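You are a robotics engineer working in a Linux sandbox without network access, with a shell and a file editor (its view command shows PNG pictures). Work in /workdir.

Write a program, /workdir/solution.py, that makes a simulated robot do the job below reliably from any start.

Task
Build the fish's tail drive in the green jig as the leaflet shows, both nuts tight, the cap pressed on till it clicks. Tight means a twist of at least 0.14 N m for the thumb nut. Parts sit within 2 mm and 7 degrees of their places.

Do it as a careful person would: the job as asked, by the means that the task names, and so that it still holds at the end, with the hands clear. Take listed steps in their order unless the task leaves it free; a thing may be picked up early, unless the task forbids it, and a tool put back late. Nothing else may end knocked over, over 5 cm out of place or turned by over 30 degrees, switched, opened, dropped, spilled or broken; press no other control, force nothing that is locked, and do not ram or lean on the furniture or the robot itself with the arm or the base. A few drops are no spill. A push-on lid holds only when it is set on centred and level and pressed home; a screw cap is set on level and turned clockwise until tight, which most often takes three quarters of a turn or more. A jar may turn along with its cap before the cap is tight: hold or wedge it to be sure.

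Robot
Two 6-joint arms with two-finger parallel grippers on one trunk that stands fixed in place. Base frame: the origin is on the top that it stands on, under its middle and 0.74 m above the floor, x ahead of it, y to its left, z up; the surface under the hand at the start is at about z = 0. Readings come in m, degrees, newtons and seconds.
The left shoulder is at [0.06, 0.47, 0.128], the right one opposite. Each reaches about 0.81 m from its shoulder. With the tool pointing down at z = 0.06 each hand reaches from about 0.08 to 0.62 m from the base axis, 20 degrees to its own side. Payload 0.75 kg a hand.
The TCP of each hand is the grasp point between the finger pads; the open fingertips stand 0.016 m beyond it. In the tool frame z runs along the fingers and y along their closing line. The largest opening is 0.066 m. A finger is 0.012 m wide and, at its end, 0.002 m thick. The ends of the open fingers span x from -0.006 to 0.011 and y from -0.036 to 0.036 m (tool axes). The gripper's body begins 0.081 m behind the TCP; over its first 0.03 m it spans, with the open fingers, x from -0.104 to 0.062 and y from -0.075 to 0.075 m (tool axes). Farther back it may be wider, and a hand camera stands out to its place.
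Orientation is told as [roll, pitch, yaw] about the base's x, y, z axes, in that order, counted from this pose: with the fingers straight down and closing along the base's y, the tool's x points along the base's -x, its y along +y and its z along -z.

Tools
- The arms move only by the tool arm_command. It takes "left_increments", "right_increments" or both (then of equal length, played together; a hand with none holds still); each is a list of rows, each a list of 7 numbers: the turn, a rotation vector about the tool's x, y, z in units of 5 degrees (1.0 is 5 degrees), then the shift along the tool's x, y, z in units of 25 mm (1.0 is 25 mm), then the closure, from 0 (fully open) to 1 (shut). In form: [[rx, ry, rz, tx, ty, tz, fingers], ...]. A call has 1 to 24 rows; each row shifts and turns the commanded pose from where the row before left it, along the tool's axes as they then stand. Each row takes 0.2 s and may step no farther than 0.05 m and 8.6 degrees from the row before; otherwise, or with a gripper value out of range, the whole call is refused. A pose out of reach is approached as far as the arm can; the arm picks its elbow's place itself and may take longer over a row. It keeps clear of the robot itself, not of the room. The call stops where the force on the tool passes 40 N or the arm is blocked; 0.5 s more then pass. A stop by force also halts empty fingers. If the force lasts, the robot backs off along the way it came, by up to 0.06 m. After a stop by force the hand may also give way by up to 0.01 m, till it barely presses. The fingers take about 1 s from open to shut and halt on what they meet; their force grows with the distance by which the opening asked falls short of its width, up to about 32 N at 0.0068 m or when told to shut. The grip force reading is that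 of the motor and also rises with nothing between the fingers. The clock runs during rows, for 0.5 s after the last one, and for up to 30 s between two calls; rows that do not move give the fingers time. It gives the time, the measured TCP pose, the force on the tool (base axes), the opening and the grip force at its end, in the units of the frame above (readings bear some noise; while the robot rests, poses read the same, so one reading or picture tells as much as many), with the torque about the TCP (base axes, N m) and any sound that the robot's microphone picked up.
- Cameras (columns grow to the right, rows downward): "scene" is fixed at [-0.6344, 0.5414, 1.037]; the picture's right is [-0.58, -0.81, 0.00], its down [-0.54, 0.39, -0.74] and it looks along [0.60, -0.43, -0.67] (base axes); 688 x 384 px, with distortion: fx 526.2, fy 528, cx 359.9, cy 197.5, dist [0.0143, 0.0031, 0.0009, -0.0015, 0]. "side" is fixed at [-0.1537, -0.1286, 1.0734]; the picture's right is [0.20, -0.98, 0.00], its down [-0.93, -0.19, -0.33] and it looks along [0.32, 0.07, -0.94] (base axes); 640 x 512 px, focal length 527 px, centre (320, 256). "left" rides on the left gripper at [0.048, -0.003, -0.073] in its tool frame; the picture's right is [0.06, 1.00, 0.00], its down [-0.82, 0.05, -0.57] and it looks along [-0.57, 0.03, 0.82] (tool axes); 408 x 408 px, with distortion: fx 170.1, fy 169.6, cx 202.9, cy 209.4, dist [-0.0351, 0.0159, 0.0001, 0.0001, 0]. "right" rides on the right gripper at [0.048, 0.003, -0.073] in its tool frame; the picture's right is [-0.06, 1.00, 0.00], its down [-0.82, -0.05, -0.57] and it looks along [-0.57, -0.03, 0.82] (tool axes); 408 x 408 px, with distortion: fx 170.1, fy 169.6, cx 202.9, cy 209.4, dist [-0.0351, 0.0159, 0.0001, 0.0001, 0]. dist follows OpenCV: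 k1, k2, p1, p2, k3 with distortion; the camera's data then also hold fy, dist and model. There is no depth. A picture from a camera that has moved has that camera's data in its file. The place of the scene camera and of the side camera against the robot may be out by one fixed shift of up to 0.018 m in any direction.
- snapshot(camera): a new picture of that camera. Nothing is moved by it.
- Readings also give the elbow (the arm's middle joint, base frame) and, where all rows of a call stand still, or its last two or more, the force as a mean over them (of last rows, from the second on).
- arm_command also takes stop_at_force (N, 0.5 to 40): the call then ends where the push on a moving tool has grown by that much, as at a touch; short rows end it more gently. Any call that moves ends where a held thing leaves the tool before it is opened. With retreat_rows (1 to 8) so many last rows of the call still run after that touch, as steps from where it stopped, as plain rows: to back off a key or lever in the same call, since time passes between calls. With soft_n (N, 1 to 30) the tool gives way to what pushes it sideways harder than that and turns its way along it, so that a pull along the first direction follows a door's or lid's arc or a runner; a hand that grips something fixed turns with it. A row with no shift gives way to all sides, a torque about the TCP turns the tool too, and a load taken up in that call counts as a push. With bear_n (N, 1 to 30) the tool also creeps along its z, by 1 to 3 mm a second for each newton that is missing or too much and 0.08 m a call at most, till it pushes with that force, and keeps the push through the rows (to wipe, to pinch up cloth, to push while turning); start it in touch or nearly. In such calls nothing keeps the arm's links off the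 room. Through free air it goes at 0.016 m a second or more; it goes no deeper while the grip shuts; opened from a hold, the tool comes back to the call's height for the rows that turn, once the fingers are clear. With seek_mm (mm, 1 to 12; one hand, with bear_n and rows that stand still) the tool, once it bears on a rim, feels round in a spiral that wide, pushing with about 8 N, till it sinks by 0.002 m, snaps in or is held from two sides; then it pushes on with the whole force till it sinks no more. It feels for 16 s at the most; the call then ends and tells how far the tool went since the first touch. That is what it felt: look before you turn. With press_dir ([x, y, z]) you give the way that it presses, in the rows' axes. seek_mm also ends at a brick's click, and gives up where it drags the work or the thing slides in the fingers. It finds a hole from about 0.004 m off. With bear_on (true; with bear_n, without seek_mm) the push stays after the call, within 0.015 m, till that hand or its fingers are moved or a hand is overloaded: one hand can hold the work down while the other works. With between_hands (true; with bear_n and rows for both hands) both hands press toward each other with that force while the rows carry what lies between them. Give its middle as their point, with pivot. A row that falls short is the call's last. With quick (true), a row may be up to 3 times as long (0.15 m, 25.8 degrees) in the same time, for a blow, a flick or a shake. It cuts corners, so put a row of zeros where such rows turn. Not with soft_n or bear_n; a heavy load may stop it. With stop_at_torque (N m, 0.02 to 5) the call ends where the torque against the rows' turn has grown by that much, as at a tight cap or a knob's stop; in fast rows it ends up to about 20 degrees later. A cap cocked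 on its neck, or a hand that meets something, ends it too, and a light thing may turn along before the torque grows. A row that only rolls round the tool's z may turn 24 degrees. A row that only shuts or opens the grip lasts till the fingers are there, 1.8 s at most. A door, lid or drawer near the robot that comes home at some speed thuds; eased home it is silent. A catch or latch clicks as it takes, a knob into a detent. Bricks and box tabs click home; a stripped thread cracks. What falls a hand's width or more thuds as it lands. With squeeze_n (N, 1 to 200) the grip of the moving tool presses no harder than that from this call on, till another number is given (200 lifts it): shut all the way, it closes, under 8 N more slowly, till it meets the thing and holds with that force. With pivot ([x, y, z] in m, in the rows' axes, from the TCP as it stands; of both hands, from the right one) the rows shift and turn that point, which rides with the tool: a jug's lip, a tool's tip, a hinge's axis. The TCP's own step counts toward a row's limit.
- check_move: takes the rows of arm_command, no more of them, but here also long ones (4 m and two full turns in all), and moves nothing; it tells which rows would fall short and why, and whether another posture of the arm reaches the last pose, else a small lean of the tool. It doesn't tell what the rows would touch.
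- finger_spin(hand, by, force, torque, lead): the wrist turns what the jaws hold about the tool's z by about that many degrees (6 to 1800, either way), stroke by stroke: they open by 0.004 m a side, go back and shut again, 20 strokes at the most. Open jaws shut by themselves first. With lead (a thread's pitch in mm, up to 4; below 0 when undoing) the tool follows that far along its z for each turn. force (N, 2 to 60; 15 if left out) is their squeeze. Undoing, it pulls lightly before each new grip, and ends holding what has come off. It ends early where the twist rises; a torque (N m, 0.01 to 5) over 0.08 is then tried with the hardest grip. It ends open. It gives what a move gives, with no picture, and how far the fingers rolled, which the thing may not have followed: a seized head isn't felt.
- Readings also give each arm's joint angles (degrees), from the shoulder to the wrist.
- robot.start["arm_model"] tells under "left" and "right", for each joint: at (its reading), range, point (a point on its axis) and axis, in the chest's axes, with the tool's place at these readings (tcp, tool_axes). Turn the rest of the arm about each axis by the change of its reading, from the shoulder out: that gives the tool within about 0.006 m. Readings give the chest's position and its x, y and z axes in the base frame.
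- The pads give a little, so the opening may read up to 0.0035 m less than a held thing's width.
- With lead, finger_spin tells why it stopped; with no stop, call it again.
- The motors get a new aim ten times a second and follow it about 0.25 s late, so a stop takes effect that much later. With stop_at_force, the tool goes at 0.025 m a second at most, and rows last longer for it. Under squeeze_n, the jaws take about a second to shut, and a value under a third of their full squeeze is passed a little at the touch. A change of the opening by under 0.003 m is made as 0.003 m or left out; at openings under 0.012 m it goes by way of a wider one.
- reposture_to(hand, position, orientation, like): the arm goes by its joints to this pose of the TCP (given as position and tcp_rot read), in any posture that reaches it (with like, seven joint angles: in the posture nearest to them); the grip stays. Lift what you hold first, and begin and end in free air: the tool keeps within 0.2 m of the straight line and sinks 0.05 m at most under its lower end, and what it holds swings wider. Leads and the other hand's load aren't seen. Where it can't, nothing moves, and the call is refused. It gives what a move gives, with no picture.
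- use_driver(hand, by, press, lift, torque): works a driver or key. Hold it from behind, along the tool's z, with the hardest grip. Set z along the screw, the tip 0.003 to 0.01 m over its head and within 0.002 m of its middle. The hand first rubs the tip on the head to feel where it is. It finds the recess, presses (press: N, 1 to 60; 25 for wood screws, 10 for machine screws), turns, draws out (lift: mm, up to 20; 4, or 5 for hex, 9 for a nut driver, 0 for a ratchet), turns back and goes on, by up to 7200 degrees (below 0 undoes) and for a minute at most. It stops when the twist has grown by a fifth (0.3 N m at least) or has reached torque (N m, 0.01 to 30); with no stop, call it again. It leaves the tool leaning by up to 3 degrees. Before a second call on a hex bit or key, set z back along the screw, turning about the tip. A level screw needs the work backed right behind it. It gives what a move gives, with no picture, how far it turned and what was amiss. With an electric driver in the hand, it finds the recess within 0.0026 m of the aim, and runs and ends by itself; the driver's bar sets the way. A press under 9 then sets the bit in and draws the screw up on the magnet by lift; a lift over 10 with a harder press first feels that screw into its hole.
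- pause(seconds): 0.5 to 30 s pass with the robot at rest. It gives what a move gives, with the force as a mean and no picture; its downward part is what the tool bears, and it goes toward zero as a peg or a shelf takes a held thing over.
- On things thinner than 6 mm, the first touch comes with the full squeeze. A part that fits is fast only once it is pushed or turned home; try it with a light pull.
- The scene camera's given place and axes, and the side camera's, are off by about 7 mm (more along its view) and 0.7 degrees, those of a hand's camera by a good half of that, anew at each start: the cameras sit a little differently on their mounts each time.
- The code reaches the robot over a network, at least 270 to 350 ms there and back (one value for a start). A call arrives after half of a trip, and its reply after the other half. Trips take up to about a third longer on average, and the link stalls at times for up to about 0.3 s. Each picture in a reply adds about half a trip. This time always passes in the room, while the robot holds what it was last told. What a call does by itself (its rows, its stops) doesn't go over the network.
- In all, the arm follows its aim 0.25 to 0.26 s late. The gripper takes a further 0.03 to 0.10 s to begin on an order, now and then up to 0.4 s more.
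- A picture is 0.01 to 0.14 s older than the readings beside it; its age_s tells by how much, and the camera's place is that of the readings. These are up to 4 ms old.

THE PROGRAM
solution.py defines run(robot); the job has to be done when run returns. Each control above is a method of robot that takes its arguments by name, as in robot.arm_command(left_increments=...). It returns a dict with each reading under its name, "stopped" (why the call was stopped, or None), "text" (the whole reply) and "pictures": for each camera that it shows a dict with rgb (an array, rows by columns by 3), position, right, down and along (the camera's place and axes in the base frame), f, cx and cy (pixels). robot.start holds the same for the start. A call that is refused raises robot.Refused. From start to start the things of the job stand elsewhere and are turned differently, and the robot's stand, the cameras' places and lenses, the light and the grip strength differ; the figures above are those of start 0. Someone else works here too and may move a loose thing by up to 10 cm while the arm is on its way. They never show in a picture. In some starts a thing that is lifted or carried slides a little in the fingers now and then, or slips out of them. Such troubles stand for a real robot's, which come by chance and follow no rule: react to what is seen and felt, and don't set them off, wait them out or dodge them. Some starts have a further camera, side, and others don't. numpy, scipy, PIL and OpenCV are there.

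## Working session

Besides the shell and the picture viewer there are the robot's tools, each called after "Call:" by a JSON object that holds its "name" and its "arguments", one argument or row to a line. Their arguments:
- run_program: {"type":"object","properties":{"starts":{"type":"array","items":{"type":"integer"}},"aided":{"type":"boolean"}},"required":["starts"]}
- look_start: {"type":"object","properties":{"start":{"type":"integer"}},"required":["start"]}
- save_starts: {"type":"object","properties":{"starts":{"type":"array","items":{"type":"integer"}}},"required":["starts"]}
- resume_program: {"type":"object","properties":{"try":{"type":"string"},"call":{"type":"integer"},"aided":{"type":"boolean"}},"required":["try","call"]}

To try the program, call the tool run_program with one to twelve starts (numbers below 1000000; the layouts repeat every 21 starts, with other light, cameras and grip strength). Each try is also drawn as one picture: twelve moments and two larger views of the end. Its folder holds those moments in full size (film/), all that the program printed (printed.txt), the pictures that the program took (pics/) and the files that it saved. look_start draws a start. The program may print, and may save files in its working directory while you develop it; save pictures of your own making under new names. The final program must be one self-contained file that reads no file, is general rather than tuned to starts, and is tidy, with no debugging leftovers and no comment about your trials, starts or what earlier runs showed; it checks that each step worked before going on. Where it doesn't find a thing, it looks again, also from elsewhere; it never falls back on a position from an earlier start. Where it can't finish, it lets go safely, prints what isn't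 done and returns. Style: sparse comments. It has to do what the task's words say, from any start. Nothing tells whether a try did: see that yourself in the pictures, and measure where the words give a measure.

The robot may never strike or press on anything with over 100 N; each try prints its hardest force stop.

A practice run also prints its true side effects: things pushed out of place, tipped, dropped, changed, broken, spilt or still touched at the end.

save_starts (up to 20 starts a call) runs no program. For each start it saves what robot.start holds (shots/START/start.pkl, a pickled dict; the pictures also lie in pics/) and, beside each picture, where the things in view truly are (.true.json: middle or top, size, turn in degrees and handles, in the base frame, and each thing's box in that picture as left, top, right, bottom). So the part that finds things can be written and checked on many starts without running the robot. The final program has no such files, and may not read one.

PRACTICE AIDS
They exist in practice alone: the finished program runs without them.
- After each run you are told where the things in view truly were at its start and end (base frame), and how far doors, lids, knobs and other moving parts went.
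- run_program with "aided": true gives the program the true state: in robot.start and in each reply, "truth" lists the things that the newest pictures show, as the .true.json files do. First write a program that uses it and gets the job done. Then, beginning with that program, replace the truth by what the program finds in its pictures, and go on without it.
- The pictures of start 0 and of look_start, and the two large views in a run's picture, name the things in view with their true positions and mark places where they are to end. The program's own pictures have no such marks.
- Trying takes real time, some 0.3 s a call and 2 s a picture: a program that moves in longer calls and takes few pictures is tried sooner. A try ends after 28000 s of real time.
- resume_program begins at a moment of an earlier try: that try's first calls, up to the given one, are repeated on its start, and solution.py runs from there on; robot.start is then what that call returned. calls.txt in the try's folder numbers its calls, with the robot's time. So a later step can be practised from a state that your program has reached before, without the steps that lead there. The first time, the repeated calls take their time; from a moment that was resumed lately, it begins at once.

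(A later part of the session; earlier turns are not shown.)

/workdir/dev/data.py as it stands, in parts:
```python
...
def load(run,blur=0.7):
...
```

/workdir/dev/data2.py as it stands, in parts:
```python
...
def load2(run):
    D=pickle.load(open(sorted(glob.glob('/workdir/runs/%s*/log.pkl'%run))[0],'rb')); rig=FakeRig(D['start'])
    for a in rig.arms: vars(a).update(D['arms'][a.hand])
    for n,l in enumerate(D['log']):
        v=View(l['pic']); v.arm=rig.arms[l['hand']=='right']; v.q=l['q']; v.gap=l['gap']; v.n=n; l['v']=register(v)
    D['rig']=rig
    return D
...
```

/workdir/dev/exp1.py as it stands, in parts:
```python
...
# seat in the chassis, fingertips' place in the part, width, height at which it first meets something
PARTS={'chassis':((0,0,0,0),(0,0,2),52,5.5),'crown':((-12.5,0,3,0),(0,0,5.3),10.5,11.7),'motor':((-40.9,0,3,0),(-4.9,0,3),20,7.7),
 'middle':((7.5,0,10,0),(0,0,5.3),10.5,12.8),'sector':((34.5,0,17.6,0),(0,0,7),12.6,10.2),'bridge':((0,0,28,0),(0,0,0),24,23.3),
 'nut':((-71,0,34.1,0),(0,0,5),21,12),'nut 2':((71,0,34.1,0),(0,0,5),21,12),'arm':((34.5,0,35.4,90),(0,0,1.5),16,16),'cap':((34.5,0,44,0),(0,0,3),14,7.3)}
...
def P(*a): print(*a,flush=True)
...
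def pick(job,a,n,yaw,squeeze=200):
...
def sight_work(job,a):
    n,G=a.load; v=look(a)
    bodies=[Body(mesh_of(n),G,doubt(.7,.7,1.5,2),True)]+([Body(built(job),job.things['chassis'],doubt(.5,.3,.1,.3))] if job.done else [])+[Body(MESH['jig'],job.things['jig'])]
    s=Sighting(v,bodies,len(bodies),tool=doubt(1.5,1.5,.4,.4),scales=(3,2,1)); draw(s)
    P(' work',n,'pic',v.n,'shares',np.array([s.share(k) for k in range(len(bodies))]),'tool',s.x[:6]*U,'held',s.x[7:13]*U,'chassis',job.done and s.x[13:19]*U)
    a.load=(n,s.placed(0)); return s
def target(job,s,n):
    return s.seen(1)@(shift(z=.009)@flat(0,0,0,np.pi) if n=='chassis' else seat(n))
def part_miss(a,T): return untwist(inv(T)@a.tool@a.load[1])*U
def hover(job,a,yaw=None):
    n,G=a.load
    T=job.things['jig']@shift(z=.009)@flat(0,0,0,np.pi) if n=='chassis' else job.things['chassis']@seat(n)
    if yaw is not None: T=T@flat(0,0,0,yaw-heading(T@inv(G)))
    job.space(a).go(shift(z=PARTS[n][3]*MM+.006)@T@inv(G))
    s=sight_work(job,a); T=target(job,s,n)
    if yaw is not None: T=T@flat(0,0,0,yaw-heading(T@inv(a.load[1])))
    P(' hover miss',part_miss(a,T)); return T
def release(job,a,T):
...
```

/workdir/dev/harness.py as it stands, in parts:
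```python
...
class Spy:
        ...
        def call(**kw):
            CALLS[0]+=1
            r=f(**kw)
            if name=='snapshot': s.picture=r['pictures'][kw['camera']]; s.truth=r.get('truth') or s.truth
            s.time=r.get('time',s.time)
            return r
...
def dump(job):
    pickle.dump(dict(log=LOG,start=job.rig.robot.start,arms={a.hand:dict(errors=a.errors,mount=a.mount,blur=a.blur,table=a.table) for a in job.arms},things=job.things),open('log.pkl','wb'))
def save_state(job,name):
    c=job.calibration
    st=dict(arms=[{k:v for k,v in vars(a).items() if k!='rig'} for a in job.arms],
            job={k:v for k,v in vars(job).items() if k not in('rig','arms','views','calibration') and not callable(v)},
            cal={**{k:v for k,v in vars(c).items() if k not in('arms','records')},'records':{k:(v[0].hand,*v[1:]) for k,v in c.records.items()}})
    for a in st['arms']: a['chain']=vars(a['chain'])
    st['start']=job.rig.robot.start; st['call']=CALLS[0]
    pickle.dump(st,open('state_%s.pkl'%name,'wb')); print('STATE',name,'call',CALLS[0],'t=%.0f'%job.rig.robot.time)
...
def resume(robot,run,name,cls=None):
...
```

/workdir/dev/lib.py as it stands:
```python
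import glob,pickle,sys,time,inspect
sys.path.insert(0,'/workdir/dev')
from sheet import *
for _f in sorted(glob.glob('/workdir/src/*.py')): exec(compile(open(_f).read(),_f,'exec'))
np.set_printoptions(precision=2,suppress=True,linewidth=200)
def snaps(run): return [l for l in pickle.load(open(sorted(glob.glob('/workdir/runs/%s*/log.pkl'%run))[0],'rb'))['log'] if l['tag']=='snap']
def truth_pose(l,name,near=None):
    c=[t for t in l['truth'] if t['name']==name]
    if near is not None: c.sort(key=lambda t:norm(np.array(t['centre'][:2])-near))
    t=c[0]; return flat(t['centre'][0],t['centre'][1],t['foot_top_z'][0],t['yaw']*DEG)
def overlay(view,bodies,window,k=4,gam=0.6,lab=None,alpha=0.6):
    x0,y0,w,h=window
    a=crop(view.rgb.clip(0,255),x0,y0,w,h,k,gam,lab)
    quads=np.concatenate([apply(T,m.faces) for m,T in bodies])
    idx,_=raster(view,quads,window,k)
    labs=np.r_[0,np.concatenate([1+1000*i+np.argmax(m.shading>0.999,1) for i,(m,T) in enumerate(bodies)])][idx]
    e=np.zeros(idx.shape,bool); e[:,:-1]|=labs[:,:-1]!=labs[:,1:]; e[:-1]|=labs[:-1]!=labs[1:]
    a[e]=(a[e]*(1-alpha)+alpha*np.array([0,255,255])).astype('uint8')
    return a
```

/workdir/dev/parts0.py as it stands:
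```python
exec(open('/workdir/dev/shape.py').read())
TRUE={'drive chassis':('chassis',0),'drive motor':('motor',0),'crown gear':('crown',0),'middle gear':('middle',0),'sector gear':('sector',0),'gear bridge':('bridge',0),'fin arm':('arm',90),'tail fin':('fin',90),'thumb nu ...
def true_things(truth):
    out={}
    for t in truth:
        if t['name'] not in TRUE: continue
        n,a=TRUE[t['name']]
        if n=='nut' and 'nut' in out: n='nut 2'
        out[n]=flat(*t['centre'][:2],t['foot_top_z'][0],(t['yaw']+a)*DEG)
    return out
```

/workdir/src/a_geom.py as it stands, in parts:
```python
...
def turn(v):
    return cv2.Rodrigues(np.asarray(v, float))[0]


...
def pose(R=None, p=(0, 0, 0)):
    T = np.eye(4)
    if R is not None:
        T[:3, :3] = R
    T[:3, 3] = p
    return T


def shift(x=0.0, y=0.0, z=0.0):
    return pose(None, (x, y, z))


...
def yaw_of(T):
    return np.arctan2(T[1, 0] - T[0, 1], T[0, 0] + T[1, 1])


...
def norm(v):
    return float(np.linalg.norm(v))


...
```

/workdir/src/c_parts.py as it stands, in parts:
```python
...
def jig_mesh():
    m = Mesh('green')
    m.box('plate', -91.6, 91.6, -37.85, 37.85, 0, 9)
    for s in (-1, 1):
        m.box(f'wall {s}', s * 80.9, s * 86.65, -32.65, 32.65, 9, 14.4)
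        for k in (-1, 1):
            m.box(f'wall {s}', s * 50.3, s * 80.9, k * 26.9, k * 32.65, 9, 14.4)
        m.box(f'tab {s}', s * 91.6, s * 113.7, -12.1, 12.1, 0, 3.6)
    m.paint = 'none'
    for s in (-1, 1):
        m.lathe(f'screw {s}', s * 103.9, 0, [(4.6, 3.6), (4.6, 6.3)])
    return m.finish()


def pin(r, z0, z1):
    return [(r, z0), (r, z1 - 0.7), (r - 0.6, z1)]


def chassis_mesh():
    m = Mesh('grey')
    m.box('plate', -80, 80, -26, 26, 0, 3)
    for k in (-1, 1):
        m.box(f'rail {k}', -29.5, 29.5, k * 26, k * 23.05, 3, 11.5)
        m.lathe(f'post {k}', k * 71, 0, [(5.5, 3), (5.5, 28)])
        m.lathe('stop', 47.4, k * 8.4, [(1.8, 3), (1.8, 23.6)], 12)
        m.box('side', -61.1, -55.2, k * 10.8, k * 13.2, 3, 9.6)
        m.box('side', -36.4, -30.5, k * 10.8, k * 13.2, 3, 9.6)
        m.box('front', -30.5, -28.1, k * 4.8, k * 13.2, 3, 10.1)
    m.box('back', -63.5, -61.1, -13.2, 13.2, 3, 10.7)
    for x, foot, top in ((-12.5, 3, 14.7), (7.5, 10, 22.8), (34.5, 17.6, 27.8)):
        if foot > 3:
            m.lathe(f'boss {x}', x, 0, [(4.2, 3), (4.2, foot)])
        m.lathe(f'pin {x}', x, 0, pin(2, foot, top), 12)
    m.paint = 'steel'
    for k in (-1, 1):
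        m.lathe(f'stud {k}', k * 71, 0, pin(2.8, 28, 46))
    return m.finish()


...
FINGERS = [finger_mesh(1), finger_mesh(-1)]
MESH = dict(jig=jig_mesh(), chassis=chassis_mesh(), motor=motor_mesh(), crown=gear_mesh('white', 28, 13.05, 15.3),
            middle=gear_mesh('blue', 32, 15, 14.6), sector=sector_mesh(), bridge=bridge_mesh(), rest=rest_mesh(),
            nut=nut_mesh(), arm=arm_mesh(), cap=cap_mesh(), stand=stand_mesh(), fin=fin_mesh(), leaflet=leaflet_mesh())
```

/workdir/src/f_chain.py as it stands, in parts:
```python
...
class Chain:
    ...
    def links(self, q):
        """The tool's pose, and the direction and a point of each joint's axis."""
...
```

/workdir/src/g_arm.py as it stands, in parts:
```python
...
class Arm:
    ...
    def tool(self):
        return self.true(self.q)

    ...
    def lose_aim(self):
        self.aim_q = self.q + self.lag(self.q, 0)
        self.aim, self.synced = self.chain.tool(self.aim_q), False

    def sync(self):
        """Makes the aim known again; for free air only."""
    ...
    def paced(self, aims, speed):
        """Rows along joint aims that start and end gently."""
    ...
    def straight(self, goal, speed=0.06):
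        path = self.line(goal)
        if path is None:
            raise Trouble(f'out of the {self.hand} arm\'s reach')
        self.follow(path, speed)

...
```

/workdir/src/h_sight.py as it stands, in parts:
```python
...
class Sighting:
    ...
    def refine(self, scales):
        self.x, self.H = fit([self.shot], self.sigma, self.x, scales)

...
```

```bash
cd /workdir; export OMP_NUM_THREADS=1 OPENBLAS_NUM_THREADS=1; python3 - <<'EOF'
import cv2,numpy as np
ims=[cv2.imread('/workdir/runs/018_start46/ov_%03d.jpg'%i) for i in (3,4,7,9)]
ims=[a[100:650,130:690] for a in ims]
cv2.imwrite('/workdir/v/a.png',np.vstack([np.hstack(ims[:2]),np.hstack(ims[2:])]))
EOF
```

```text
(no output)
```

View /workdir/v/a.png

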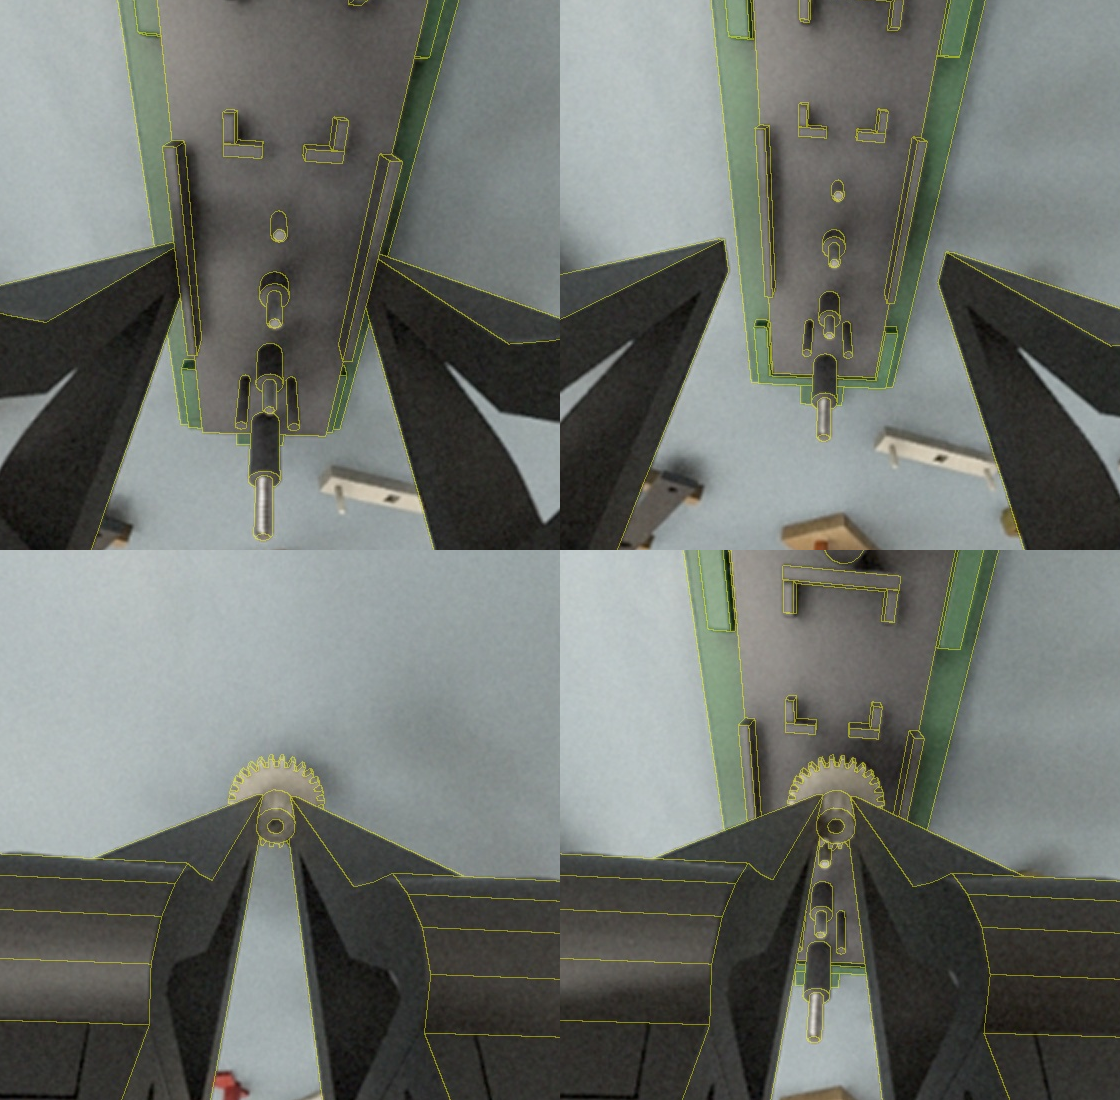

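```bash
cd /workdir; python3 - <<'EOF'
s=open('src/c_parts.py').read()
for a,b in [("37.85, 0, 9)","37.85, 0.5, 10)"),("32.65, 9, 14.4","32.65, 10, 15.4"),("12.1, 0, 3.6","12.1, 0.5, 4.6"),("[(4.6, 3.6), (4.6, 6.3)]","[(4.6, 4.6), (4.6, 7.3)]"),
 ("26, 0, 3)","26, 0, 4)"),("23.05, 3, 11.5","23.05, 4, 12.3"),("[(5.5, 3), (5.5, 28)]","[(5.5, 4), (5.5, 28.9)]"),("[(1.8, 3), (1.8, 23.6)]","[(1.8, 4), (1.8, 24.5)]"),
 ("13.2, 3, 9.6","13.2, 4, 10.5"),("13.2, 3, 10.1","13.2, 4, 11"),("13.2, 3, 10.7","13.2, 4, 11.6"),("((-12.5, 3, 14.7), (7.5, 10, 22.8), (34.5, 17.6, 27.8))","((-12.5, 4, 15.6), (7.5, 10.9, 23.7), (34.5, 18.5, 28.7))"),
 ("foot > 3","foot > 4"),("[(4.2, 3), (4.2, foot)]","[(4.2, 4), (4.2, foot)]"),("pin(2.8, 28, 46)","pin(2.8, 28.9, 46.9)"),("13.05, 15.3","13.05, 15.9"),("15, 14.6","15, 15.1"),("3.8","4.3"),("15.3","15.8"),("14.4)","14.9)")]:
    assert a in s,a
    s=s.replace(a,b)
open('src/c_parts.py','w').write(s)
s=open('dev/exp1.py').read()
s=s.replace("shift(z=.009)","shift(z=.010)").replace("(-12.5,0,3,0),(0,0,5.3),10.5,11.7","(-12.5,0,4,0),(0,0,5.8),10.5,12.2").replace("(-40.9,0,3,0)","(-40.9,0,4,0)").replace("(7.5,0,10,0),(0,0,5.3)","(7.5,0,10.9,0),(0,0,5.8)").replace("0,17.6,0","0,18.5,0").replace("(0,0,28,0)","(0,0,28.9,0)").replace("34.1,0","35,0").replace("35.4,90","36.3,90").replace("0,44,0","0,45,0")
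s+='''
def wmiss(a,T): return np.r_[((a.tool@a.load[1])[:3,3]-T[:3,3])*1e3]
def raw(a,rows,**kw):
    r=a.rig.call('arm_command',**{a.hand+'_increments':[[*x,a.closure] for x in rows]},**kw); a.lose_aim(); return r
'''
open('dev/exp1.py','w').write(s)
EOF
grep -n "4.3\|14.9\|15.8" src/c_parts.py | cut -c1-150
cat >> dev/harness.py <<'EOF'
MOVES=[]
_send=Arm.send
def send(self,aims,**kw):
    q0=self.q
    try: _send(self,aims,**kw)
    finally: MOVES.append(dict(hand=self.hand,aims=np.array(aims),q0=q0,q=self.q,force=self.force,note=NOTE[0],call=CALLS[0],torque=self.rig.reply.get(self.hand+'_moment')))
Arm.send=send
EOF
sed -i "s/pickle.dump(dict(log=LOG,/pickle.dump(dict(log=LOG,moves=MOVES,/" dev/harness.py
cat > solution.py <<'EOF'
exec(open('/workdir/dev/harness.py').read()); exec(open('/workdir/dev/exp1.py').read())
def run(robot):
    job=resume(robot,'018','crown_hover'); L,R=job.arms; a=L; n='crown'
    try:
        rng=np.random.default_rng(0)
        for k in range(6):
            T=hover(job,L,-90*DEG); g=T@inv(a.load[1])
            a.straight(shift(z=.015)@g); P(k,'above',wmiss(a,T)); t=job.rig.robot.time
            r=raw(a,[[0]*6]*3,bear_n=[4,8][k%2],seek_mm=4); P(r['text'][:700] if k==0 else [(x,v) for x,v in r.items() if not x.startswith(('left','right','chest','text','pict','truth'))]); P('   after',wmiss(a,T),a.force,'%.1fs'%(job.rig.robot.time-t))
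            sight_work(job,a)
            raw(a,[[0,0,0,0,0,-.25]]*4); P('   lifted',wmiss(a,T)); a.sync()
    finally: dump(job)
EOF
```

```text
7:              (-43.5, 23.4, -23.3, 5.9, 24.3), (-38.9, 19.1, -21.5, 5.44, 25.95), (15.8, 8.42, -1.57, -0.18, 1.59)]
80:    m.band('teeth', lift(outline, 0), lift(outline, 4.3))
82:        m.quad('wheel', lift(outline[k:k + 4], 4.3))
83:    m.band('wheel', lift(roots, 4.3), lift(shrunk(roots, 4), 4.3))
85:    m.ring('pinion', circle(5.25, 16), circle(2.15, 16), 4.3, top)
106:    m.pierced('bar', 159.8, 24.35, 6.1, [(-71.2, circle(3.3, 16)), (34.3, circle(7.05, 16)), (71.2, circle(3.3, 16))])
120:    m.lathe('collar', 0, 0, [(8, 0), (8, 4.3)])
121:    m.band('knurl', lift(circle(10.55, 24), 4.3), lift(circle(10.55, 24), 15.8), True)
122:    m.band('top', lift(circle(10.55, 24), 15.8), lift(circle(4.1, 24), 15.8))
124:    m.band('sink', lift(circle(4.1, 24), 15.8), lift(circle(3.25, 24), 14.9), True)
125:    m.band('bore', lift(circle(3.25, 24), 14.9), lift(circle(3.25, 24), 0), True)
```

Call:
{"name": "resume_program", "arguments": {
  "try": "018_start46",
  "call": 93,
  "aided": true
}}

```text
start 46: the program ran to its end; ended at 377 s after 55 calls; force stops 0; side effects: td crown is still touched; picture: runs/019_start46/film.png
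truly, at the start (base frame, m): drive chassis middle [0.125, 0.258, 0.024], turned -125.0 degrees; drive motor middle [0.349, 0.408, 0.008], turned 70.0 degrees; crown gear middle [0.225, 0.255, 0.008], turned 63.0 degrees; middle gear middle [0.216, 0.433, 0.008], turned 66.0 degrees; sector gear middle [0.338, 0.046, 0.017], turned -20.0 degrees; gear bridge middle [0.03, -0.198, 0.015], turned -123.0 degrees; fin arm middle [0.247, -0.109, 0.011], turned 71.0 degrees; tail fin middle [0.19, -0.265, 0.095], turned 29.0 degrees; thumb nut middle [0.254, 0.013, 0.008], turned -12.0 degrees; thumb nut middle [0.33, -0.194, 0.008], turned -132.0 degrees; shaft cap middle [0.068, -0.343, 0.007], turned 45.0 degrees; leaflet middle [0.494, 0.081, 0.133], turned -95.0 degrees; fin stand middle [0.19, -0.265, 0.012], turned -61.0 degrees; bridge rest middle [0.029, -0.2, 0.006], turned -123.0 degrees
truly, at the end (base frame, m): drive chassis middle [0.167, 0.056, 0.037], turned -92.0 degrees; crown gear middle [0.157, 0.067, 0.054], turned 42.0 degrees; middle gear middle [0.216, 0.433, 0.008], turned 66.0 degrees; sector gear middle [0.338, 0.046, 0.017], turned -20.0 degrees; gear bridge middle [0.03, -0.198, 0.015], turned -123.0 degrees; fin arm middle [0.247, -0.109, 0.011], turned 71.0 degrees; tail fin middle [0.19, -0.265, 0.095], turned 29.0 degrees; thumb nut middle [0.254, 0.013, 0.008], turned -12.0 degrees; thumb nut middle [0.33, -0.194, 0.008], turned -132.0 degrees; shaft cap middle [0.068, -0.343, 0.007], turned 45.0 degrees; bridge rest middle [0.029, -0.2, 0.006], turned -123.0 degrees; leaflet middle [0.494, 0.081, 0.133], turned -95.0 degrees; fin stand middle [0.19, -0.265, 0.012], turned -61.0 degrees
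  0.51  0.83] chassis [-1.17  0.14 -1.05  0.05  0.15 -0.41]
 hover miss [-0.38 -1.23 20.41 -1.17  0.68  0.04]
3 above [ 0.75  0.2  16.75]
[('stopped', 'stopped in row 3 (left hand): it sank and bears again, or is held from two sides; the commanded pose is now the measured one'), ('time', 327.5), ('the left tool went since the first touch', [0.0028, 0.0055, -0.0111]), ('stopped in row 3 (left hand)', 'it sank and bears again, or is held from two sides; the commanded pose is now the measured one')]
   after [3.48 4.58 5.76] [ 1.8 -6.3  5.6] 10.5s
 work crown pic 7 shares [0.68 0.31 0.65] tool [ 0.43  0.58 -1.63  0.79 -0.15 -0.01] held [ 0.04  0.29 -0.03  1.11 -0.76  1.64] chassis [-1.37  0.1  -1.21 -0.01  0.24 -0.14]
   lifted [ 2.53  7.19 20.29]
 work crown pic 8 shares [0.6  0.28 0.73] tool [-0.14  0.03 -1.63  0.07 -0.07 -0.02] held [-0.02 -0.01  0.22 -0.72  0.5   0.25] chassis [ 0.36 -0.11 -0.6   0.02  0.01  0.12]
 hover miss [-0.3  -2.36 24.47 -1.07  0.72  0.14]
4 above [ 1.02 -1.98 24.55]
[('stopped', 'stopped in row 3 (left hand): it sank and bears again, or is held from two sides; the commanded pose is now the measured one'), ('time', 348.8), ('the left tool went since the first touch', [-0.0032, 0.0047, -0.0071]), ('stopped in row 3 (left hand)', 'it sank and bears again, or is held from two sides; the commanded pose is now the measured one')]
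   after [-2.12  2.92 17.14] [ 1.1 -7.8  4.4] 6.7s
 work crown pic 9 shares [0.59 0.34 0.68] tool [-0.21 -0.28 -1.82 -0.22 -0.07 -0.09] held [ 0.04  0.03  0.02  0.13 -0.08 -0.07] chassis [ 0.29  0.17 -0.4  -0.01  0.04 -0.02]
   lifted [-3.24  6.81 32.4 ]
 work crown pic 10 shares [0.61 0.39 0.72] tool [-0.09 -0.   -1.76 -0.09 -0.13 -0.1 ] held [ 0.04 -0.01  0.17 -0.37  0.2   0.26] chassis [-0.81 -0.12 -0.52 -0.02  0.05  0.1 ]
 hover miss [-0.65 -1.37 24.58 -0.92  0.51 -0.07]
5 above [ 1.24 -3.23 24.69]
[('stopped', 'stopped in row 3 (left hand): it sank and bears again, or is held from two sides; the commanded pose is now the measured one'), ('time', 372.4), ('the left tool went since the first touch', [-0.0082, 0.0048, -0.007]), ('stopped in row 3 (left hand)', 'it sank and bears again, or is held from two sides; the commanded pose is now the measured one')]
   after [-6.8   1.53 17.62] [-0.2  1.8 -0.2] 8.4s
 work crown pic 11 shares [0.57 0.53 0.68] tool [-0.05 -0.54 -1.49 -0.59 -0.05 -0.04] held [-0.09  0.07 -0.11  0.34  0.23 -0.19] chassis [-1.53  0.62 -1.38  0.    0.15 -0.5 ]
   lifted [-7.72  4.42 32.93]
```

```bash
cd /workdir; sed -i 's/159.8, 24.35, 6.1/159.8, 23.85, 6.1/' src/c_parts.py; head -c 4200 runs/019_start46/printed.txt
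```

```text
 work crown pic 0 shares [0.61 0.63 0.76] tool [ 0.37 -0.51 -1.62 -0.27 -0.03  0.01] held [-0.26 -0.31 -0.22 -0.56 -0.1   0.25] chassis [ 0.12 -0.28  0.08 -0.21  0.06 -0.17]
 hover miss [ 0.94 -1.73 18.63 -1.07 -0.41  0.44]
0 above [ 0.75 -0.03 13.93]
time: 253.1
left_position: [0.1712, 0.0638, 0.0353]
left_tcp_rot: [-0.9, 1.2, -95.1]
left_ft_force: [0.9, 0.1, 0.3]
left_mean force: [-0.04, -2.28, 6.88]
left_moment: [-0.02, 0.09, 0.03]
left_finger_gap: 0.0079
left_gripper_force: 33.3
left_joint angles: [74.5, 21.7, 0.0, 98.2, 0.4, 61.6, -20.9]
left_elbow: [0.1041, 0.3102, 0.3852]
right_position: [0.2526, -0.4612, 0.2582]
right_tcp_rot: [3.6, 0.8, -2.1]
right_ft_force: [-0.5, -0.9, -0.6]
right_mean force: [0.07, -0.09, -0.09]
right_moment: [0.02, 0.01, 0.06]
right_finger_gap: 0.066
right_gripper_force: 0.0
right_joint angles: [-1.2, -30.7, 0.0, 112.8, 3.7, 98.6, 1.5]
right_elbow: [-0.0419, -0.4679, 0.4161]
left joints allow a turn about the
   after [0.41 1.22 1.01] [0.9 0.1 0.3] 12.0s
 work crown pic 1 shares [0.68 0.55 0.69] tool [ 0.07 -0.33 -1.69 -0.39  0.04  0.02] held [ 0.03 -0.1  -0.23  0.34 -0.47  1.78] chassis [-0.54  0.1   0.3  -0.17  0.06 -0.05]
   lifted [-0.96  3.96 16.61]
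 work crown pic 2 shares [0.64 0.71 0.8 ] tool [ 0.37 -0.35 -1.65 -0.41 -0.12 -0.03] held [-0.16 -0.13 -0.1  -0.7   0.6   1.11] chassis [-0.9  -0.81  0.2  -0.31  0.09  0.04]
 hover miss [ 0.51 -0.98 18.82 -1.25  0.03  0.16]
1 above [-0.55  0.87 14.89]
[('stopped', 'stopped in row 3 (left hand): it sank and bears again, or is held from two sides; the commanded pose is now the measured one'), ('time', 278.9), ('the left tool went since the first touch', [0.0008, 0.0023, -0.012]), ('stopped in row 3 (left hand)', 'it sank and bears again, or is held from two sides; the commanded pose is now the measured one')]
   after [ 1.34 -0.98  0.63] [ 1.  -0.9  1.4] 11.1s
 work crown pic 3 shares [0.66 0.52 0.64] tool [ 0.39 -0.47 -1.49 -0.29 -0.01 -0.06] held [-0.06  0.04 -0.01  0.71  0.29  4.35] chassis [ 0.1   0.16  0.26 -0.2   0.1  -0.04]
   lifted [ 0.34  1.06 16.16]
 work crown pic 4 shares [0.6  0.72 0.83] tool [ 0.23 -0.24 -1.5  -0.11 -0.08 -0.05] held [ 0.05  0.02  0.05 -0.26 -0.38  0.62] chassis [-0.93 -0.29  0.03 -0.19 -0.02 -0.11]
 hover miss [-0.41 -1.91 19.05 -0.6  -0.53  0.12]
2 above [-0.52  0.98 15.27]
[('stopped', 'stopped in row 3 (left hand): it sank and bears again, or is held from two sides; the commanded pose is now the measured one'), ('time', 302.3), ('the left tool went since the first touch', [-0.0011, 0.004, -0.012]), ('stopped in row 3 (left hand)', 'it sank and bears again, or is held from two sides; the commanded pose is now the measured one')]
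   after [-0.41  0.61  0.56] [ 0.  -0.8  0.4] 8.5s
 work crown pic 5 shares [0.68 0.58 0.76] tool [ 0.18 -0.03 -1.25  0.01 -0.2   0.08] held [ 0.03  0.12  0.03  0.99 -0.17  1.07] chassis [-0.96 -0.42 -0.1  -0.2  -0.14 -0.21]
   lifted [-1.41  4.22 15.62]
 work crown pic 6 shares [0.59 0.45 0.67] tool [ 0.25 -0.1  -1.57  0.   -0.13 -0.03] held [-0.12 -0.36 -0.32 -0.95  0.51  0.83] chassis [-1.17  0.14 -1.05  0.05  0.15 -0.41]
 hover miss [-0.38 -1.23 20.41 -1.17  0.68  0.04]
3 above [ 0.75  0.2  16.75]
[('stopped', 'stopped in row 3 (left hand): it sank and bears again, or is held from two sides; the commanded pose is now the measured one'), ('time', 327.5), ('the left tool went since the first touch', [0.0028, 0.0055, -0.0111]), ('stopped in row 3 (left hand)', 'it sank and bears again, or is held from two sides; the commanded pose is now the measured one')]
   after [3.48 4.58 5.76] [ 1.8 -6.3  5.6] 10.5s
 work crown pic 7 shares [0.68 0.31 0.65] tool [ 0.43  0.58 -1.63  0.79 -0.15 -0.01] held [ 0.04  0.29 -0.03  1.11 -0.76  1.64] chassis [-1.37  0.1  -1.21 -0.01  0.24 -0.14]
   lifted [ 2.53  7.19 20.29]
 work crown pic 8 shares [0.6  0.28 0.73] tool [-0.14  0.03 -1.63  0.07 -0.07 -0.02] held [-0.02 -0.01  0.22 -0.72  0.5   0.25] chassis [ 0.36 -0.11 -0.6   0.02  0.01  0.12]
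 hover miss [-0.3  -2.36 24.47 -1.07  0.72  0.14]
4 above [ 1.02 -1.98 24.55]
[('stopped', 'stopped in row 3 (left hand): it sank and bears again, or is held from two sides; the commanded pose is now the measured 
```

```bash
cd /workdir; cat > solution.py <<'EOF'
exec(open('/workdir/dev/harness.py').read()); exec(open('/workdir/dev/exp1.py').read())
def run(robot):
    job=resume(robot,'018','crown_hover'); L,R=job.arms; a=L; n='crown'
    try:
        T=hover(job,L,-90*DEG); g=T@inv(a.load[1]); NOTE[0]='press'
        # gear on its pin, held from all sides: push the aim about
        a.straight(shift(z=.015)@g)
        r=raw(a,[[0]*6]*3,bear_n=4,seek_mm=4); P('   after',wmiss(a,T)); a.aim_q,a.aim,a.synced=a.q,a.chain.tool(a.q),True
        q0=a.q; rng=np.random.default_rng(0); base=a.chain.tool(q0)
        for k in range(40):
            d=np.r_[rng.normal(size=2)*.003,-.008-rng.random()*.012,rng.normal(size=3)*.7*DEG]
            q=a.chain.refine(pose(turn(d[3:])@base[:3,:3],base[:3,3]+d[:3]),q0)
            a.send(a.paced([q],.03)+[q])
    finally: dump(job)
EOF
```

```text
(no output)
```

Call:
{"name": "resume_program", "arguments": {
  "try": "018_start46",
  "call": 93,
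  "aided": true
}}

```text
start 46: the program crashed; ended at 264 s after 13 calls; force stops 1, the hardest at 44 N; side effects: td crown is still touched; picture: runs/020_start46/film.png
truly, at the start (base frame, m): drive chassis middle [0.125, 0.258, 0.024], turned -125.0 degrees; drive motor middle [0.349, 0.408, 0.008], turned 70.0 degrees; crown gear middle [0.225, 0.255, 0.008], turned 63.0 degrees; middle gear middle [0.216, 0.433, 0.008], turned 66.0 degrees; sector gear middle [0.338, 0.046, 0.017], turned -20.0 degrees; gear bridge middle [0.03, -0.198, 0.015], turned -123.0 degrees; fin arm middle [0.247, -0.109, 0.011], turned 71.0 degrees; tail fin middle [0.19, -0.265, 0.095], turned 29.0 degrees; thumb nut middle [0.254, 0.013, 0.008], turned -12.0 degrees; thumb nut middle [0.33, -0.194, 0.008], turned -132.0 degrees; shaft cap middle [0.068, -0.343, 0.007], turned 45.0 degrees; leaflet middle [0.494, 0.081, 0.133], turned -95.0 degrees; fin stand middle [0.19, -0.265, 0.012], turned -61.0 degrees; bridge rest middle [0.029, -0.2, 0.006], turned -123.0 degrees
truly, at the end (base frame, m): drive chassis middle [0.166, 0.049, 0.034], turned -90.0 degrees; crown gear middle [0.166, 0.062, 0.022], turned 32.0 degrees; middle gear middle [0.216, 0.433, 0.008], turned 66.0 degrees; sector gear middle [0.338, 0.046, 0.017], turned -20.0 degrees; gear bridge middle [0.03, -0.198, 0.015], turned -123.0 degrees; fin arm middle [0.247, -0.109, 0.011], turned 71.0 degrees; tail fin middle [0.19, -0.265, 0.095], turned 29.0 degrees; thumb nut middle [0.254, 0.013, 0.008], turned -12.0 degrees; thumb nut middle [0.33, -0.194, 0.008], turned -132.0 degrees; shaft cap middle [0.068, -0.343, 0.007], turned 45.0 degrees; bridge rest middle [0.029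, -0.2, 0.006], turned -123.0 degrees; leaflet middle [0.494, 0.081, 0.133], turned -95.0 degrees; fin stand middle [0.19, -0.265, 0.012], turned -61.0 degrees
 work crown pic 0 shares [0.59 0.65 0.76] tool [ 0.19 -0.37 -1.47 -0.25 -0.11 -0.02] held [-0.28 -0.22 -0.24 -0.28  0.1   0.21] chassis [ 0.09 -0.28  0.07 -0.22  0.06 -0.17]
 hover miss [ 1.34 -1.08 18.85 -0.77 -0.22  0.34]
   after [0.66 0.36 1.02]
Traceback (most recent call last):
  File "solution.py", line 13, in run
    a.send(a.paced([q],.03)+[q])
    ~~~~~~^^^^^^^^^^^^^^^^^^^^^^
  File "<string>", line 51, in send
  File "/workdir/src/g_arm.py", line 92, in send
    raise Trouble(f'the {self.hand} arm stopped: {fault}')
<run_path>.Trouble: the left arm stopped: stopped in row 1 (left hand): the force on the tool passed its limit at 44 N (the readings are from after the stop); the commanded pose is now the measured one
```

```bash
cd /workdir; cat > dev/k1.py <<'EOF'
exec(open('/workdir/dev/data2.py').read())
D=load2(sys.argv[1]); a=D['rig'].arms[0]
M=[m for m in D['moves'] if m['note']=='press'][1:]
E=[];Tq=[]
for m in M:
    T,ax,pt=a.chain.links(m['q']); J=np.vstack([np.cross(ax,T[:3,3]-pt).T,ax.T])
    Tq.append(-J.T@np.r_[m['force'],m['torque']]); E.append(m['aims'][-1]-m['q'])
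E=np.array(E);Tq=np.array(Tq)
for j in range(6):
    A=np.c_[Tq[:,j],np.ones(len(E))]; c=np.linalg.lstsq(A,E[:,j],rcond=None)[0]
    print(j,'K %.1f'%(1/c[0]),'off %.2f deg'%(c[1]/DEG),'res %.3f deg'%((E[:,j]-A@c).std()/DEG),'sd e %.2f'%(E[:,j].std()/DEG),'tau',Tq[:,j].mean(),Tq[:,j].std())
print(np.array([m['force'] for m in M])[:8]); print(J)
EOF
python3 dev/k1.py 020
```

```text
0 K 79.8 off 0.13 deg res 0.217 deg sd e 0.48 tau -0.22519159182760784 0.5967368510573375
1 K 1175.6 off 1.30 deg res 0.468 deg sd e 0.51 tau 6.628595788068812 4.1672091121493615
2 K 240.1 off -0.15 deg res 0.418 deg sd e 0.58 tau 1.3539147267739733 1.69684683617511
3 K 241.1 off -0.00 deg res 0.241 deg sd e 0.25 tau -0.027225162018360612 0.24397935316633929
4 K 83.4 off 0.51 deg res 0.714 deg sd e 1.15 tau -2.0326985498670456 1.3094859715095981
5 K 36.7 off 0.29 deg res 0.356 deg sd e 0.36 tau -0.01731196964668548 0.040758648398032525
[[-2.2  3.5 16.8]
 [-4.2  7.  24.7]
 [-2.7 19.1 24.6]
 [-2.4  8.3  8.1]
 [-5.  12.6 35.1]
 [-0.8 -0.2  0.2]]
[[-0.41 -0.02 -0.09 -0.17 -0.05  0.  ]
 [-0.11  0.09  0.34 -0.04  0.19 -0.  ]
 [-0.   -0.42 -0.26 -0.    0.    0.  ]
 [ 0.    0.97  0.97 -0.23  0.97 -0.  ]
 [ 0.    0.26  0.26  0.83  0.26 -0.  ]
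 [-1.    0.    0.    0.51  0.    1.  ]]
```

```bash
cd /workdir; cat > dev/k1.py <<'EOF'
exec(open('/workdir/dev/data2.py').read())
D=load2(sys.argv[1]); a=D['rig'].arms[0]
M=[m for m in D['moves'] if m['note']=='press']
for m in M:
    T,ax,pt=a.chain.links(m['q']); J=np.vstack([np.cross(ax,T[:3,3]-pt).T,ax.T])
    tau=-J.T@np.r_[m['force'],m['torque']]; e=m['aims'][-1]-m['q']
    print('over',(J@e)*U,'F',m['force'],'\n   e',e/DEG,'tau',tau,'K',tau/e,len(m['aims']))
EOF
python3 dev/k1.py 020; cat runs/020_start46/calls.txt | tail -12
```

```text
over [ 0.44 -4.22  9.88 -1.29 -0.39  0.04] F [-0.6  0.4 -0.3] 
   e [ 0.11 -0.96 -0.62 -0.04  0.23  0.16] tau [-0.18 -0.36 -0.45 -0.1  -0.29 -0.02] K [-93.    21.38  41.27 133.94 -72.43  -6.58] 4
over [ 0.51 -0.27 -8.4   0.08 -0.28  0.26] F [-2.2  3.5 16.8] 
   e [ 0.08  0.86  0.45 -0.32 -1.29  0.5 ] tau [-0.45  6.31  2.49 -0.27 -1.29 -0.06] K [-334.08  422.65  318.48   48.56   56.97   -6.61] 5
over [  4.4    2.58 -14.36   0.68   0.22   0.44] F [-4.2  7.  24.7] 
   e [-0.68  1.55  0.65  0.03 -1.49 -0.26] tau [-0.9   9.05  3.   -0.18 -2.19 -0.03] K [  75.6   333.95  263.43 -306.19   84.06    5.69] 5
over [ -6.5   -1.12 -16.55   1.07   0.49   0.08] F [-2.7 19.1 24.6] 
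   e [ 0.8   2.13  0.2   0.22 -1.17  0.78] tau [ 0.98  8.62 -0.33  0.42 -3.77  0.04] K [ 70.04 232.22 -94.51 109.72 185.58   3.  ] 5
over [ 1.56  3.35 -8.18  1.41  0.1   0.27] F [-2.4  8.3  8.1] 
   e [-0.19  1.1   0.02 -0.31  0.27  0.23] tau [-0.09  2.94 -0.62 -0.01 -1.43  0.03] K [   25.36   152.82 -1806.69     2.24  -308.72     7.2 ] 6
over [  3.24   0.02 -19.79   0.4    0.09   0.26] F [-5.  12.6 35.1] 
   e [-0.41  2.23  0.73 -0.03 -2.56 -0.13] tau [-0.62 12.77  3.54  0.13 -3.52 -0.02] K [  85.5   327.73  277.76 -261.53   78.69    8.67] 6
over [-2.79 -0.75 -9.3   1.63  0.75  0.36] F [-0.8 -0.2  0.2] 
   e [ 0.25  1.88 -1.01  0.35  0.9   0.43] tau [-0.28  0.08  0.04 -0.25 -0.   -0.07] K [-63.34   2.48  -2.53 -41.04  -0.29  -9.31] 5
95 233.7 s arm_command
96 235.4 s arm_command
97 238.1 s arm_command
98 238.4 s snapshot
99 241.0 s arm_command
100 252.5 s arm_command
101 254.5 s arm_command
102 256.4 s arm_command
103 258.3 s arm_command
104 260.5 s arm_command
105 262.6 s arm_command
106 263.7 s arm_command
```

```bash
cd /workdir; cat >> dev/exp1.py <<'EOF'
def feel(a,rows=3,**kw):
    t=a.rig.robot.time
    r=a.rig.call('arm_command',**{a.hand+'_increments':[[0]*6+[a.closure]]*rows if isinstance(rows,int) else [[*x,a.closure] for x in rows]},**kw)
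    if 'now the measured one' in r['text']: a.aim_q,a.aim,a.synced=a.q,a.chain.tool(a.q),True
    else: a.lose_aim()
    went=next((v for k,v in r.items() if 'since the first touch' in k),None)
    return '%.1fs'%(a.rig.robot.time-t),(r['stopped'] or '')[27:100],went and np.array(went)*1e3,r.get(a.hand+'_mean force'),[k for k in r if 'sound' in k or 'hear' in k]
def quiet(f,*a,**k):
    global P
    p=P; P=lambda *a:None
    try: return f(*a,**k)
    finally: P=p
EOF
cat > solution.py <<'EOF'
exec(open('/workdir/dev/harness.py').read()); exec(open('/workdir/dev/exp1.py').read())
def run(robot):
    job=resume(robot,'018','crown_hover'); L,R=job.arms; a=L; n='crown'
    try:
        for k in range(14):
            T=quiet(hover,job,L,-90*DEG); g=T@inv(a.load[1]); h=wmiss(a,T)
            if h[2]>21: P('chassis up'); break
            a.straight(shift(z=.015)@g); m=wmiss(a,T)
            r=feel(a,bear_n=3,seek_mm=3); e=wmiss(a,T)
            a.straight(shift(z=.018)@a.tool,.03)
            P(k,'above',m,r[0],r[2],r[3],'end',e,'lifted',wmiss(a,T),r[1][:30])
    finally: dump(job)
EOF
```

```text
(no output)
```

Call:
{"name": "resume_program", "arguments": {
  "try": "018_start46",
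  "call": 93,
  "aided": true
}}

```text
start 46: the program ran to its end; ended at 266 s after 12 calls; force stops 0; side effects: td crown is still touched; picture: runs/021_start46/film.png
truly, at the start (base frame, m): drive chassis middle [0.125, 0.258, 0.024], turned -125.0 degrees; drive motor middle [0.349, 0.408, 0.008], turned 70.0 degrees; crown gear middle [0.225, 0.255, 0.008], turned 63.0 degrees; middle gear middle [0.216, 0.433, 0.008], turned 66.0 degrees; sector gear middle [0.338, 0.046, 0.017], turned -20.0 degrees; gear bridge middle [0.03, -0.198, 0.015], turned -123.0 degrees; fin arm middle [0.247, -0.109, 0.011], turned 71.0 degrees; tail fin middle [0.19, -0.265, 0.095], turned 29.0 degrees; thumb nut middle [0.254, 0.013, 0.008], turned -12.0 degrees; thumb nut middle [0.33, -0.194, 0.008], turned -132.0 degrees; shaft cap middle [0.068, -0.343, 0.007], turned 45.0 degrees; leaflet middle [0.494, 0.081, 0.133], turned -95.0 degrees; fin stand middle [0.19, -0.265, 0.012], turned -61.0 degrees; bridge rest middle [0.029, -0.2, 0.006], turned -123.0 degrees
truly, at the end (base frame, m): drive chassis middle [0.165, 0.048, 0.037], turned -90.0 degrees; crown gear middle [0.167, 0.059, 0.047], turned 33.0 degrees; middle gear middle [0.216, 0.433, 0.008], turned 66.0 degrees; sector gear middle [0.338, 0.046, 0.017], turned -20.0 degrees; gear bridge middle [0.03, -0.198, 0.015], turned -123.0 degrees; fin arm middle [0.247, -0.109, 0.011], turned 71.0 degrees; tail fin middle [0.19, -0.265, 0.095], turned 29.0 degrees; thumb nut middle [0.254, 0.013, 0.008], turned -12.0 degrees; thumb nut middle [0.33, -0.194, 0.008], turned -132.0 degrees; shaft cap middle [0.068, -0.343, 0.007], turned 45.0 degrees; bridge rest middle [0.029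, -0.2, 0.006], turned -123.0 degrees; leaflet middle [0.494, 0.081, 0.133], turned -95.0 degrees; fin stand middle [0.19, -0.265, 0.012], turned -61.0 degrees
0 above [ 0.84  0.53 14.23] 13.5s [ -1.    3.4 -12. ] [-0.29, -1.14, 6.1] end [0.64 0.35 1.2 ] lifted [ 1.8  -4.53 26.3 ] ): it sank and bears again, or
chassis up
```

```bash
cd /workdir; cat >> dev/exp1.py <<'EOF'
def insert(job,a,T,seek=True,bear=3):
    n,G=a.load; g=T@inv(G); e=PARTS[n][3]
    for k in range(3):
        a.straight(shift(z=(e+3)*MM)@g,.03); m=wmiss(a,T); P('  above',m,part_miss(a,T)[3:])
        if norm(m[:2])<.7: break
    a.straight(shift(z=(e-3.5)*MM)@g,.02); m=wmiss(a,T); P('  entry',m,a.force)
    if m[2]>e-1.5:
        if not seek: return False
        P('  seek',feel(a,bear_n=bear,seek_mm=3),wmiss(a,T))
    else:
        a.straight(shift(z=-1.5*MM)@g,.03); P('  down ',wmiss(a,T),a.force)
    return wmiss(a,T)[2]<2
def rel(job,n,world): return world*DEG-yaw_of(job.things[n])
def radial(a,T): return np.arctan2(*(T[:3,3]-a.chain.base)[1::-1])/DEG
EOF
cat > solution.py <<'EOF'
exec(open('/workdir/dev/harness.py').read()); exec(open('/workdir/dev/exp1.py').read())
def run(robot):
    job=resume(robot,'018','crown_hover'); L,R=job.arms
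    try:
        T=hover(job,L,-90*DEG); assert insert(job,L,T); release(job,L,T); save_state(job,'crown')
        pick(job,L,'motor',0)
        T=hover(job,L); assert insert(job,L,T); release(job,L,T); save_state(job,'motor')
        pick(job,L,'middle',rel(job,'middle',0))
        T=hover(job,L,-90*DEG); assert insert(job,L,T); release(job,L,T); save_state(job,'middle')
        pick(job,L,'sector',0)
        T=hover(job,L); assert insert(job,L,T); release(job,L,T); save_state(job,'sector')
        pick(job,R,'bridge',np.pi)
        T=hover(job,R); save_state(job,'bridge_hover'); assert insert(job,R,T,False); release(job,R,T); save_state(job,'bridge')
    finally: dump(job)
EOF
```

```text
(no output)
```

Call:
{"name": "resume_program", "arguments": {
  "try": "018_start46",
  "call": 93,
  "aided": true
}}

```text
start 46: the program crashed; ended at 334 s after 37 calls; force stops 0; side effects: td motor is still touched; picture: runs/022_start46/film.png
truly, at the start (base frame, m): drive chassis middle [0.125, 0.258, 0.024], turned -125.0 degrees; drive motor middle [0.349, 0.408, 0.008], turned 70.0 degrees; crown gear middle [0.225, 0.255, 0.008], turned 63.0 degrees; middle gear middle [0.216, 0.433, 0.008], turned 66.0 degrees; sector gear middle [0.338, 0.046, 0.017], turned -20.0 degrees; gear bridge middle [0.03, -0.198, 0.015], turned -123.0 degrees; fin arm middle [0.247, -0.109, 0.011], turned 71.0 degrees; tail fin middle [0.19, -0.265, 0.095], turned 29.0 degrees; thumb nut middle [0.254, 0.013, 0.008], turned -12.0 degrees; thumb nut middle [0.33, -0.194, 0.008], turned -132.0 degrees; shaft cap middle [0.068, -0.343, 0.007], turned 45.0 degrees; leaflet middle [0.494, 0.081, 0.133], turned -95.0 degrees; fin stand middle [0.19, -0.265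, 0.012], turned -61.0 degrees; bridge rest middle [0.029, -0.2, 0.006], turned -123.0 degrees
truly, at the end (base frame, m): drive chassis middle [0.165, 0.05, 0.033], turned -90.0 degrees; drive motor middle [0.167, 0.086, 0.029], turned -91.0 degrees; crown gear middle [0.165, 0.063, 0.022], turned 31.0 degrees; middle gear middle [0.216, 0.433, 0.008], turned 66.0 degrees; sector gear middle [0.338, 0.046, 0.017], turned -20.0 degrees; gear bridge middle [0.03, -0.198, 0.015], turned -123.0 degrees; fin arm middle [0.247, -0.109, 0.011], turned 71.0 degrees; tail fin middle [0.19, -0.265, 0.095], turned 29.0 degrees; thumb nut middle [0.254, 0.013, 0.008], turned -12.0 degrees; thumb nut middle [0.33, -0.194, 0.008], turned -132.0 degrees; shaft cap middle [0.068, -0.343, 0.007], turned 45.0 degrees; leaflet middle [0.494, 0.081, 0.133], turned -95.0 degrees; bridge rest middle [0.029, -0.2, 0.006], turned -123.0 degrees; fin stand middle [0.19, -0.265, 0.012], turned -61.0 degrees
 work crown pic 0 shares [0.6  0.65 0.76] tool [ 0.23 -0.33 -1.52 -0.23 -0.11 -0.02] held [-0.27 -0.24 -0.24 -0.3   0.05  0.21] chassis [ 0.09 -0.26  0.08 -0.22  0.05 -0.15]
 hover miss [ 1.32 -1.18 18.8  -0.77 -0.26  0.34]
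  above [ 1.08  0.19 14.49] [-0.1  -0.06 -0.04]
  above [ 1.39 -1.56 15.5 ] [-0.42  0.19  0.06]
  above [ 1.46 -0.89 15.5 ] [-0.25  0.07  0.26]
  entry [ 1.73 -1.57 13.01] [-1.1  2.9  3. ]
  seek ('8.4s', '): it sank and bears again, or is held from two sides; the commanded pose', array([ -1.1,   3.1, -11.9]), [-0.05, 0.28, 5.95], []) [0.64 1.42 0.87]
 placed crown pic 1 share 0.85 off [ -0.28   0.19   1.09  -0.74  -0.2  125.93]
   truth [0.166, 0.063, 0.022] 32.0 0 [0.014, 0.03]
STATE crown call 106 t=260
 loose motor pic 2 share 0.47 moved [-0.52  0.34 -0.49 -0.04  0.01  0.49]
 at grasp, miss [-1.77  3.67 -2.73  1.02  0.53  0.05]
 loose motor pic 3 share 0.36 moved [ 0.09 -0.25 -0.38 -0.03  0.04  0.36]
 miss [-1.49  3.67 -3.11  1.01  0.53  0.42]
 closed gap 18.5 force 32.8 tool moved [-0.6   0.09 -0.31  0.04  0.09 -0.  ]
 held motor pic 4 share 0.38 change [ 0.3  -0.18  0.01 -2.79  0.23  0.2 ] sd [0.2  0.25 0.36 1.49 0.56 0.27] gap 18.5 0.09980437952955139 in tool [-4.94 -0.18 22.1 ] tilt 3.5
 work motor pic 5 shares [0.51 0.7  0.65] tool [-0.34 -0.56 -1.55 -0.48  0.16  0.01] held [ 0.19 -0.06 -0.21  1.23 -0.25 -0.36] chassis [-0.52 -0.03 -0.15  0.05  0.   -0.11]
 hover miss [ 4.07 -0.79 22.94  1.89 -1.43 -0.39]
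  above [-0.6  -2.25 16.57] [ 0.1  -0.69 -0.21]
  above [ 1.39 -1.65 16.67] [ 0.2  -0.69  0.18]
  above [ 0.79 -2.29 17.29] [ 0.29 -0.8  -0.12]
  entry [ 0.74 -3.29 11.61] [-2.4  3.9 -2.2]
  seek ('18.5s', '', array([-0.3,  2.1, -5. ]), [0.25, -0.7, 6.34], []) [ 1.43 -5.19  5.79]
Traceback (most recent call last):
  File "solution.py", line 7, in run
    T=hover(job,L); assert insert(job,L,T); release(job,L,T); save_state(job,'motor')
                           ~~~~~~^^^^^^^^^
AssertionError
```

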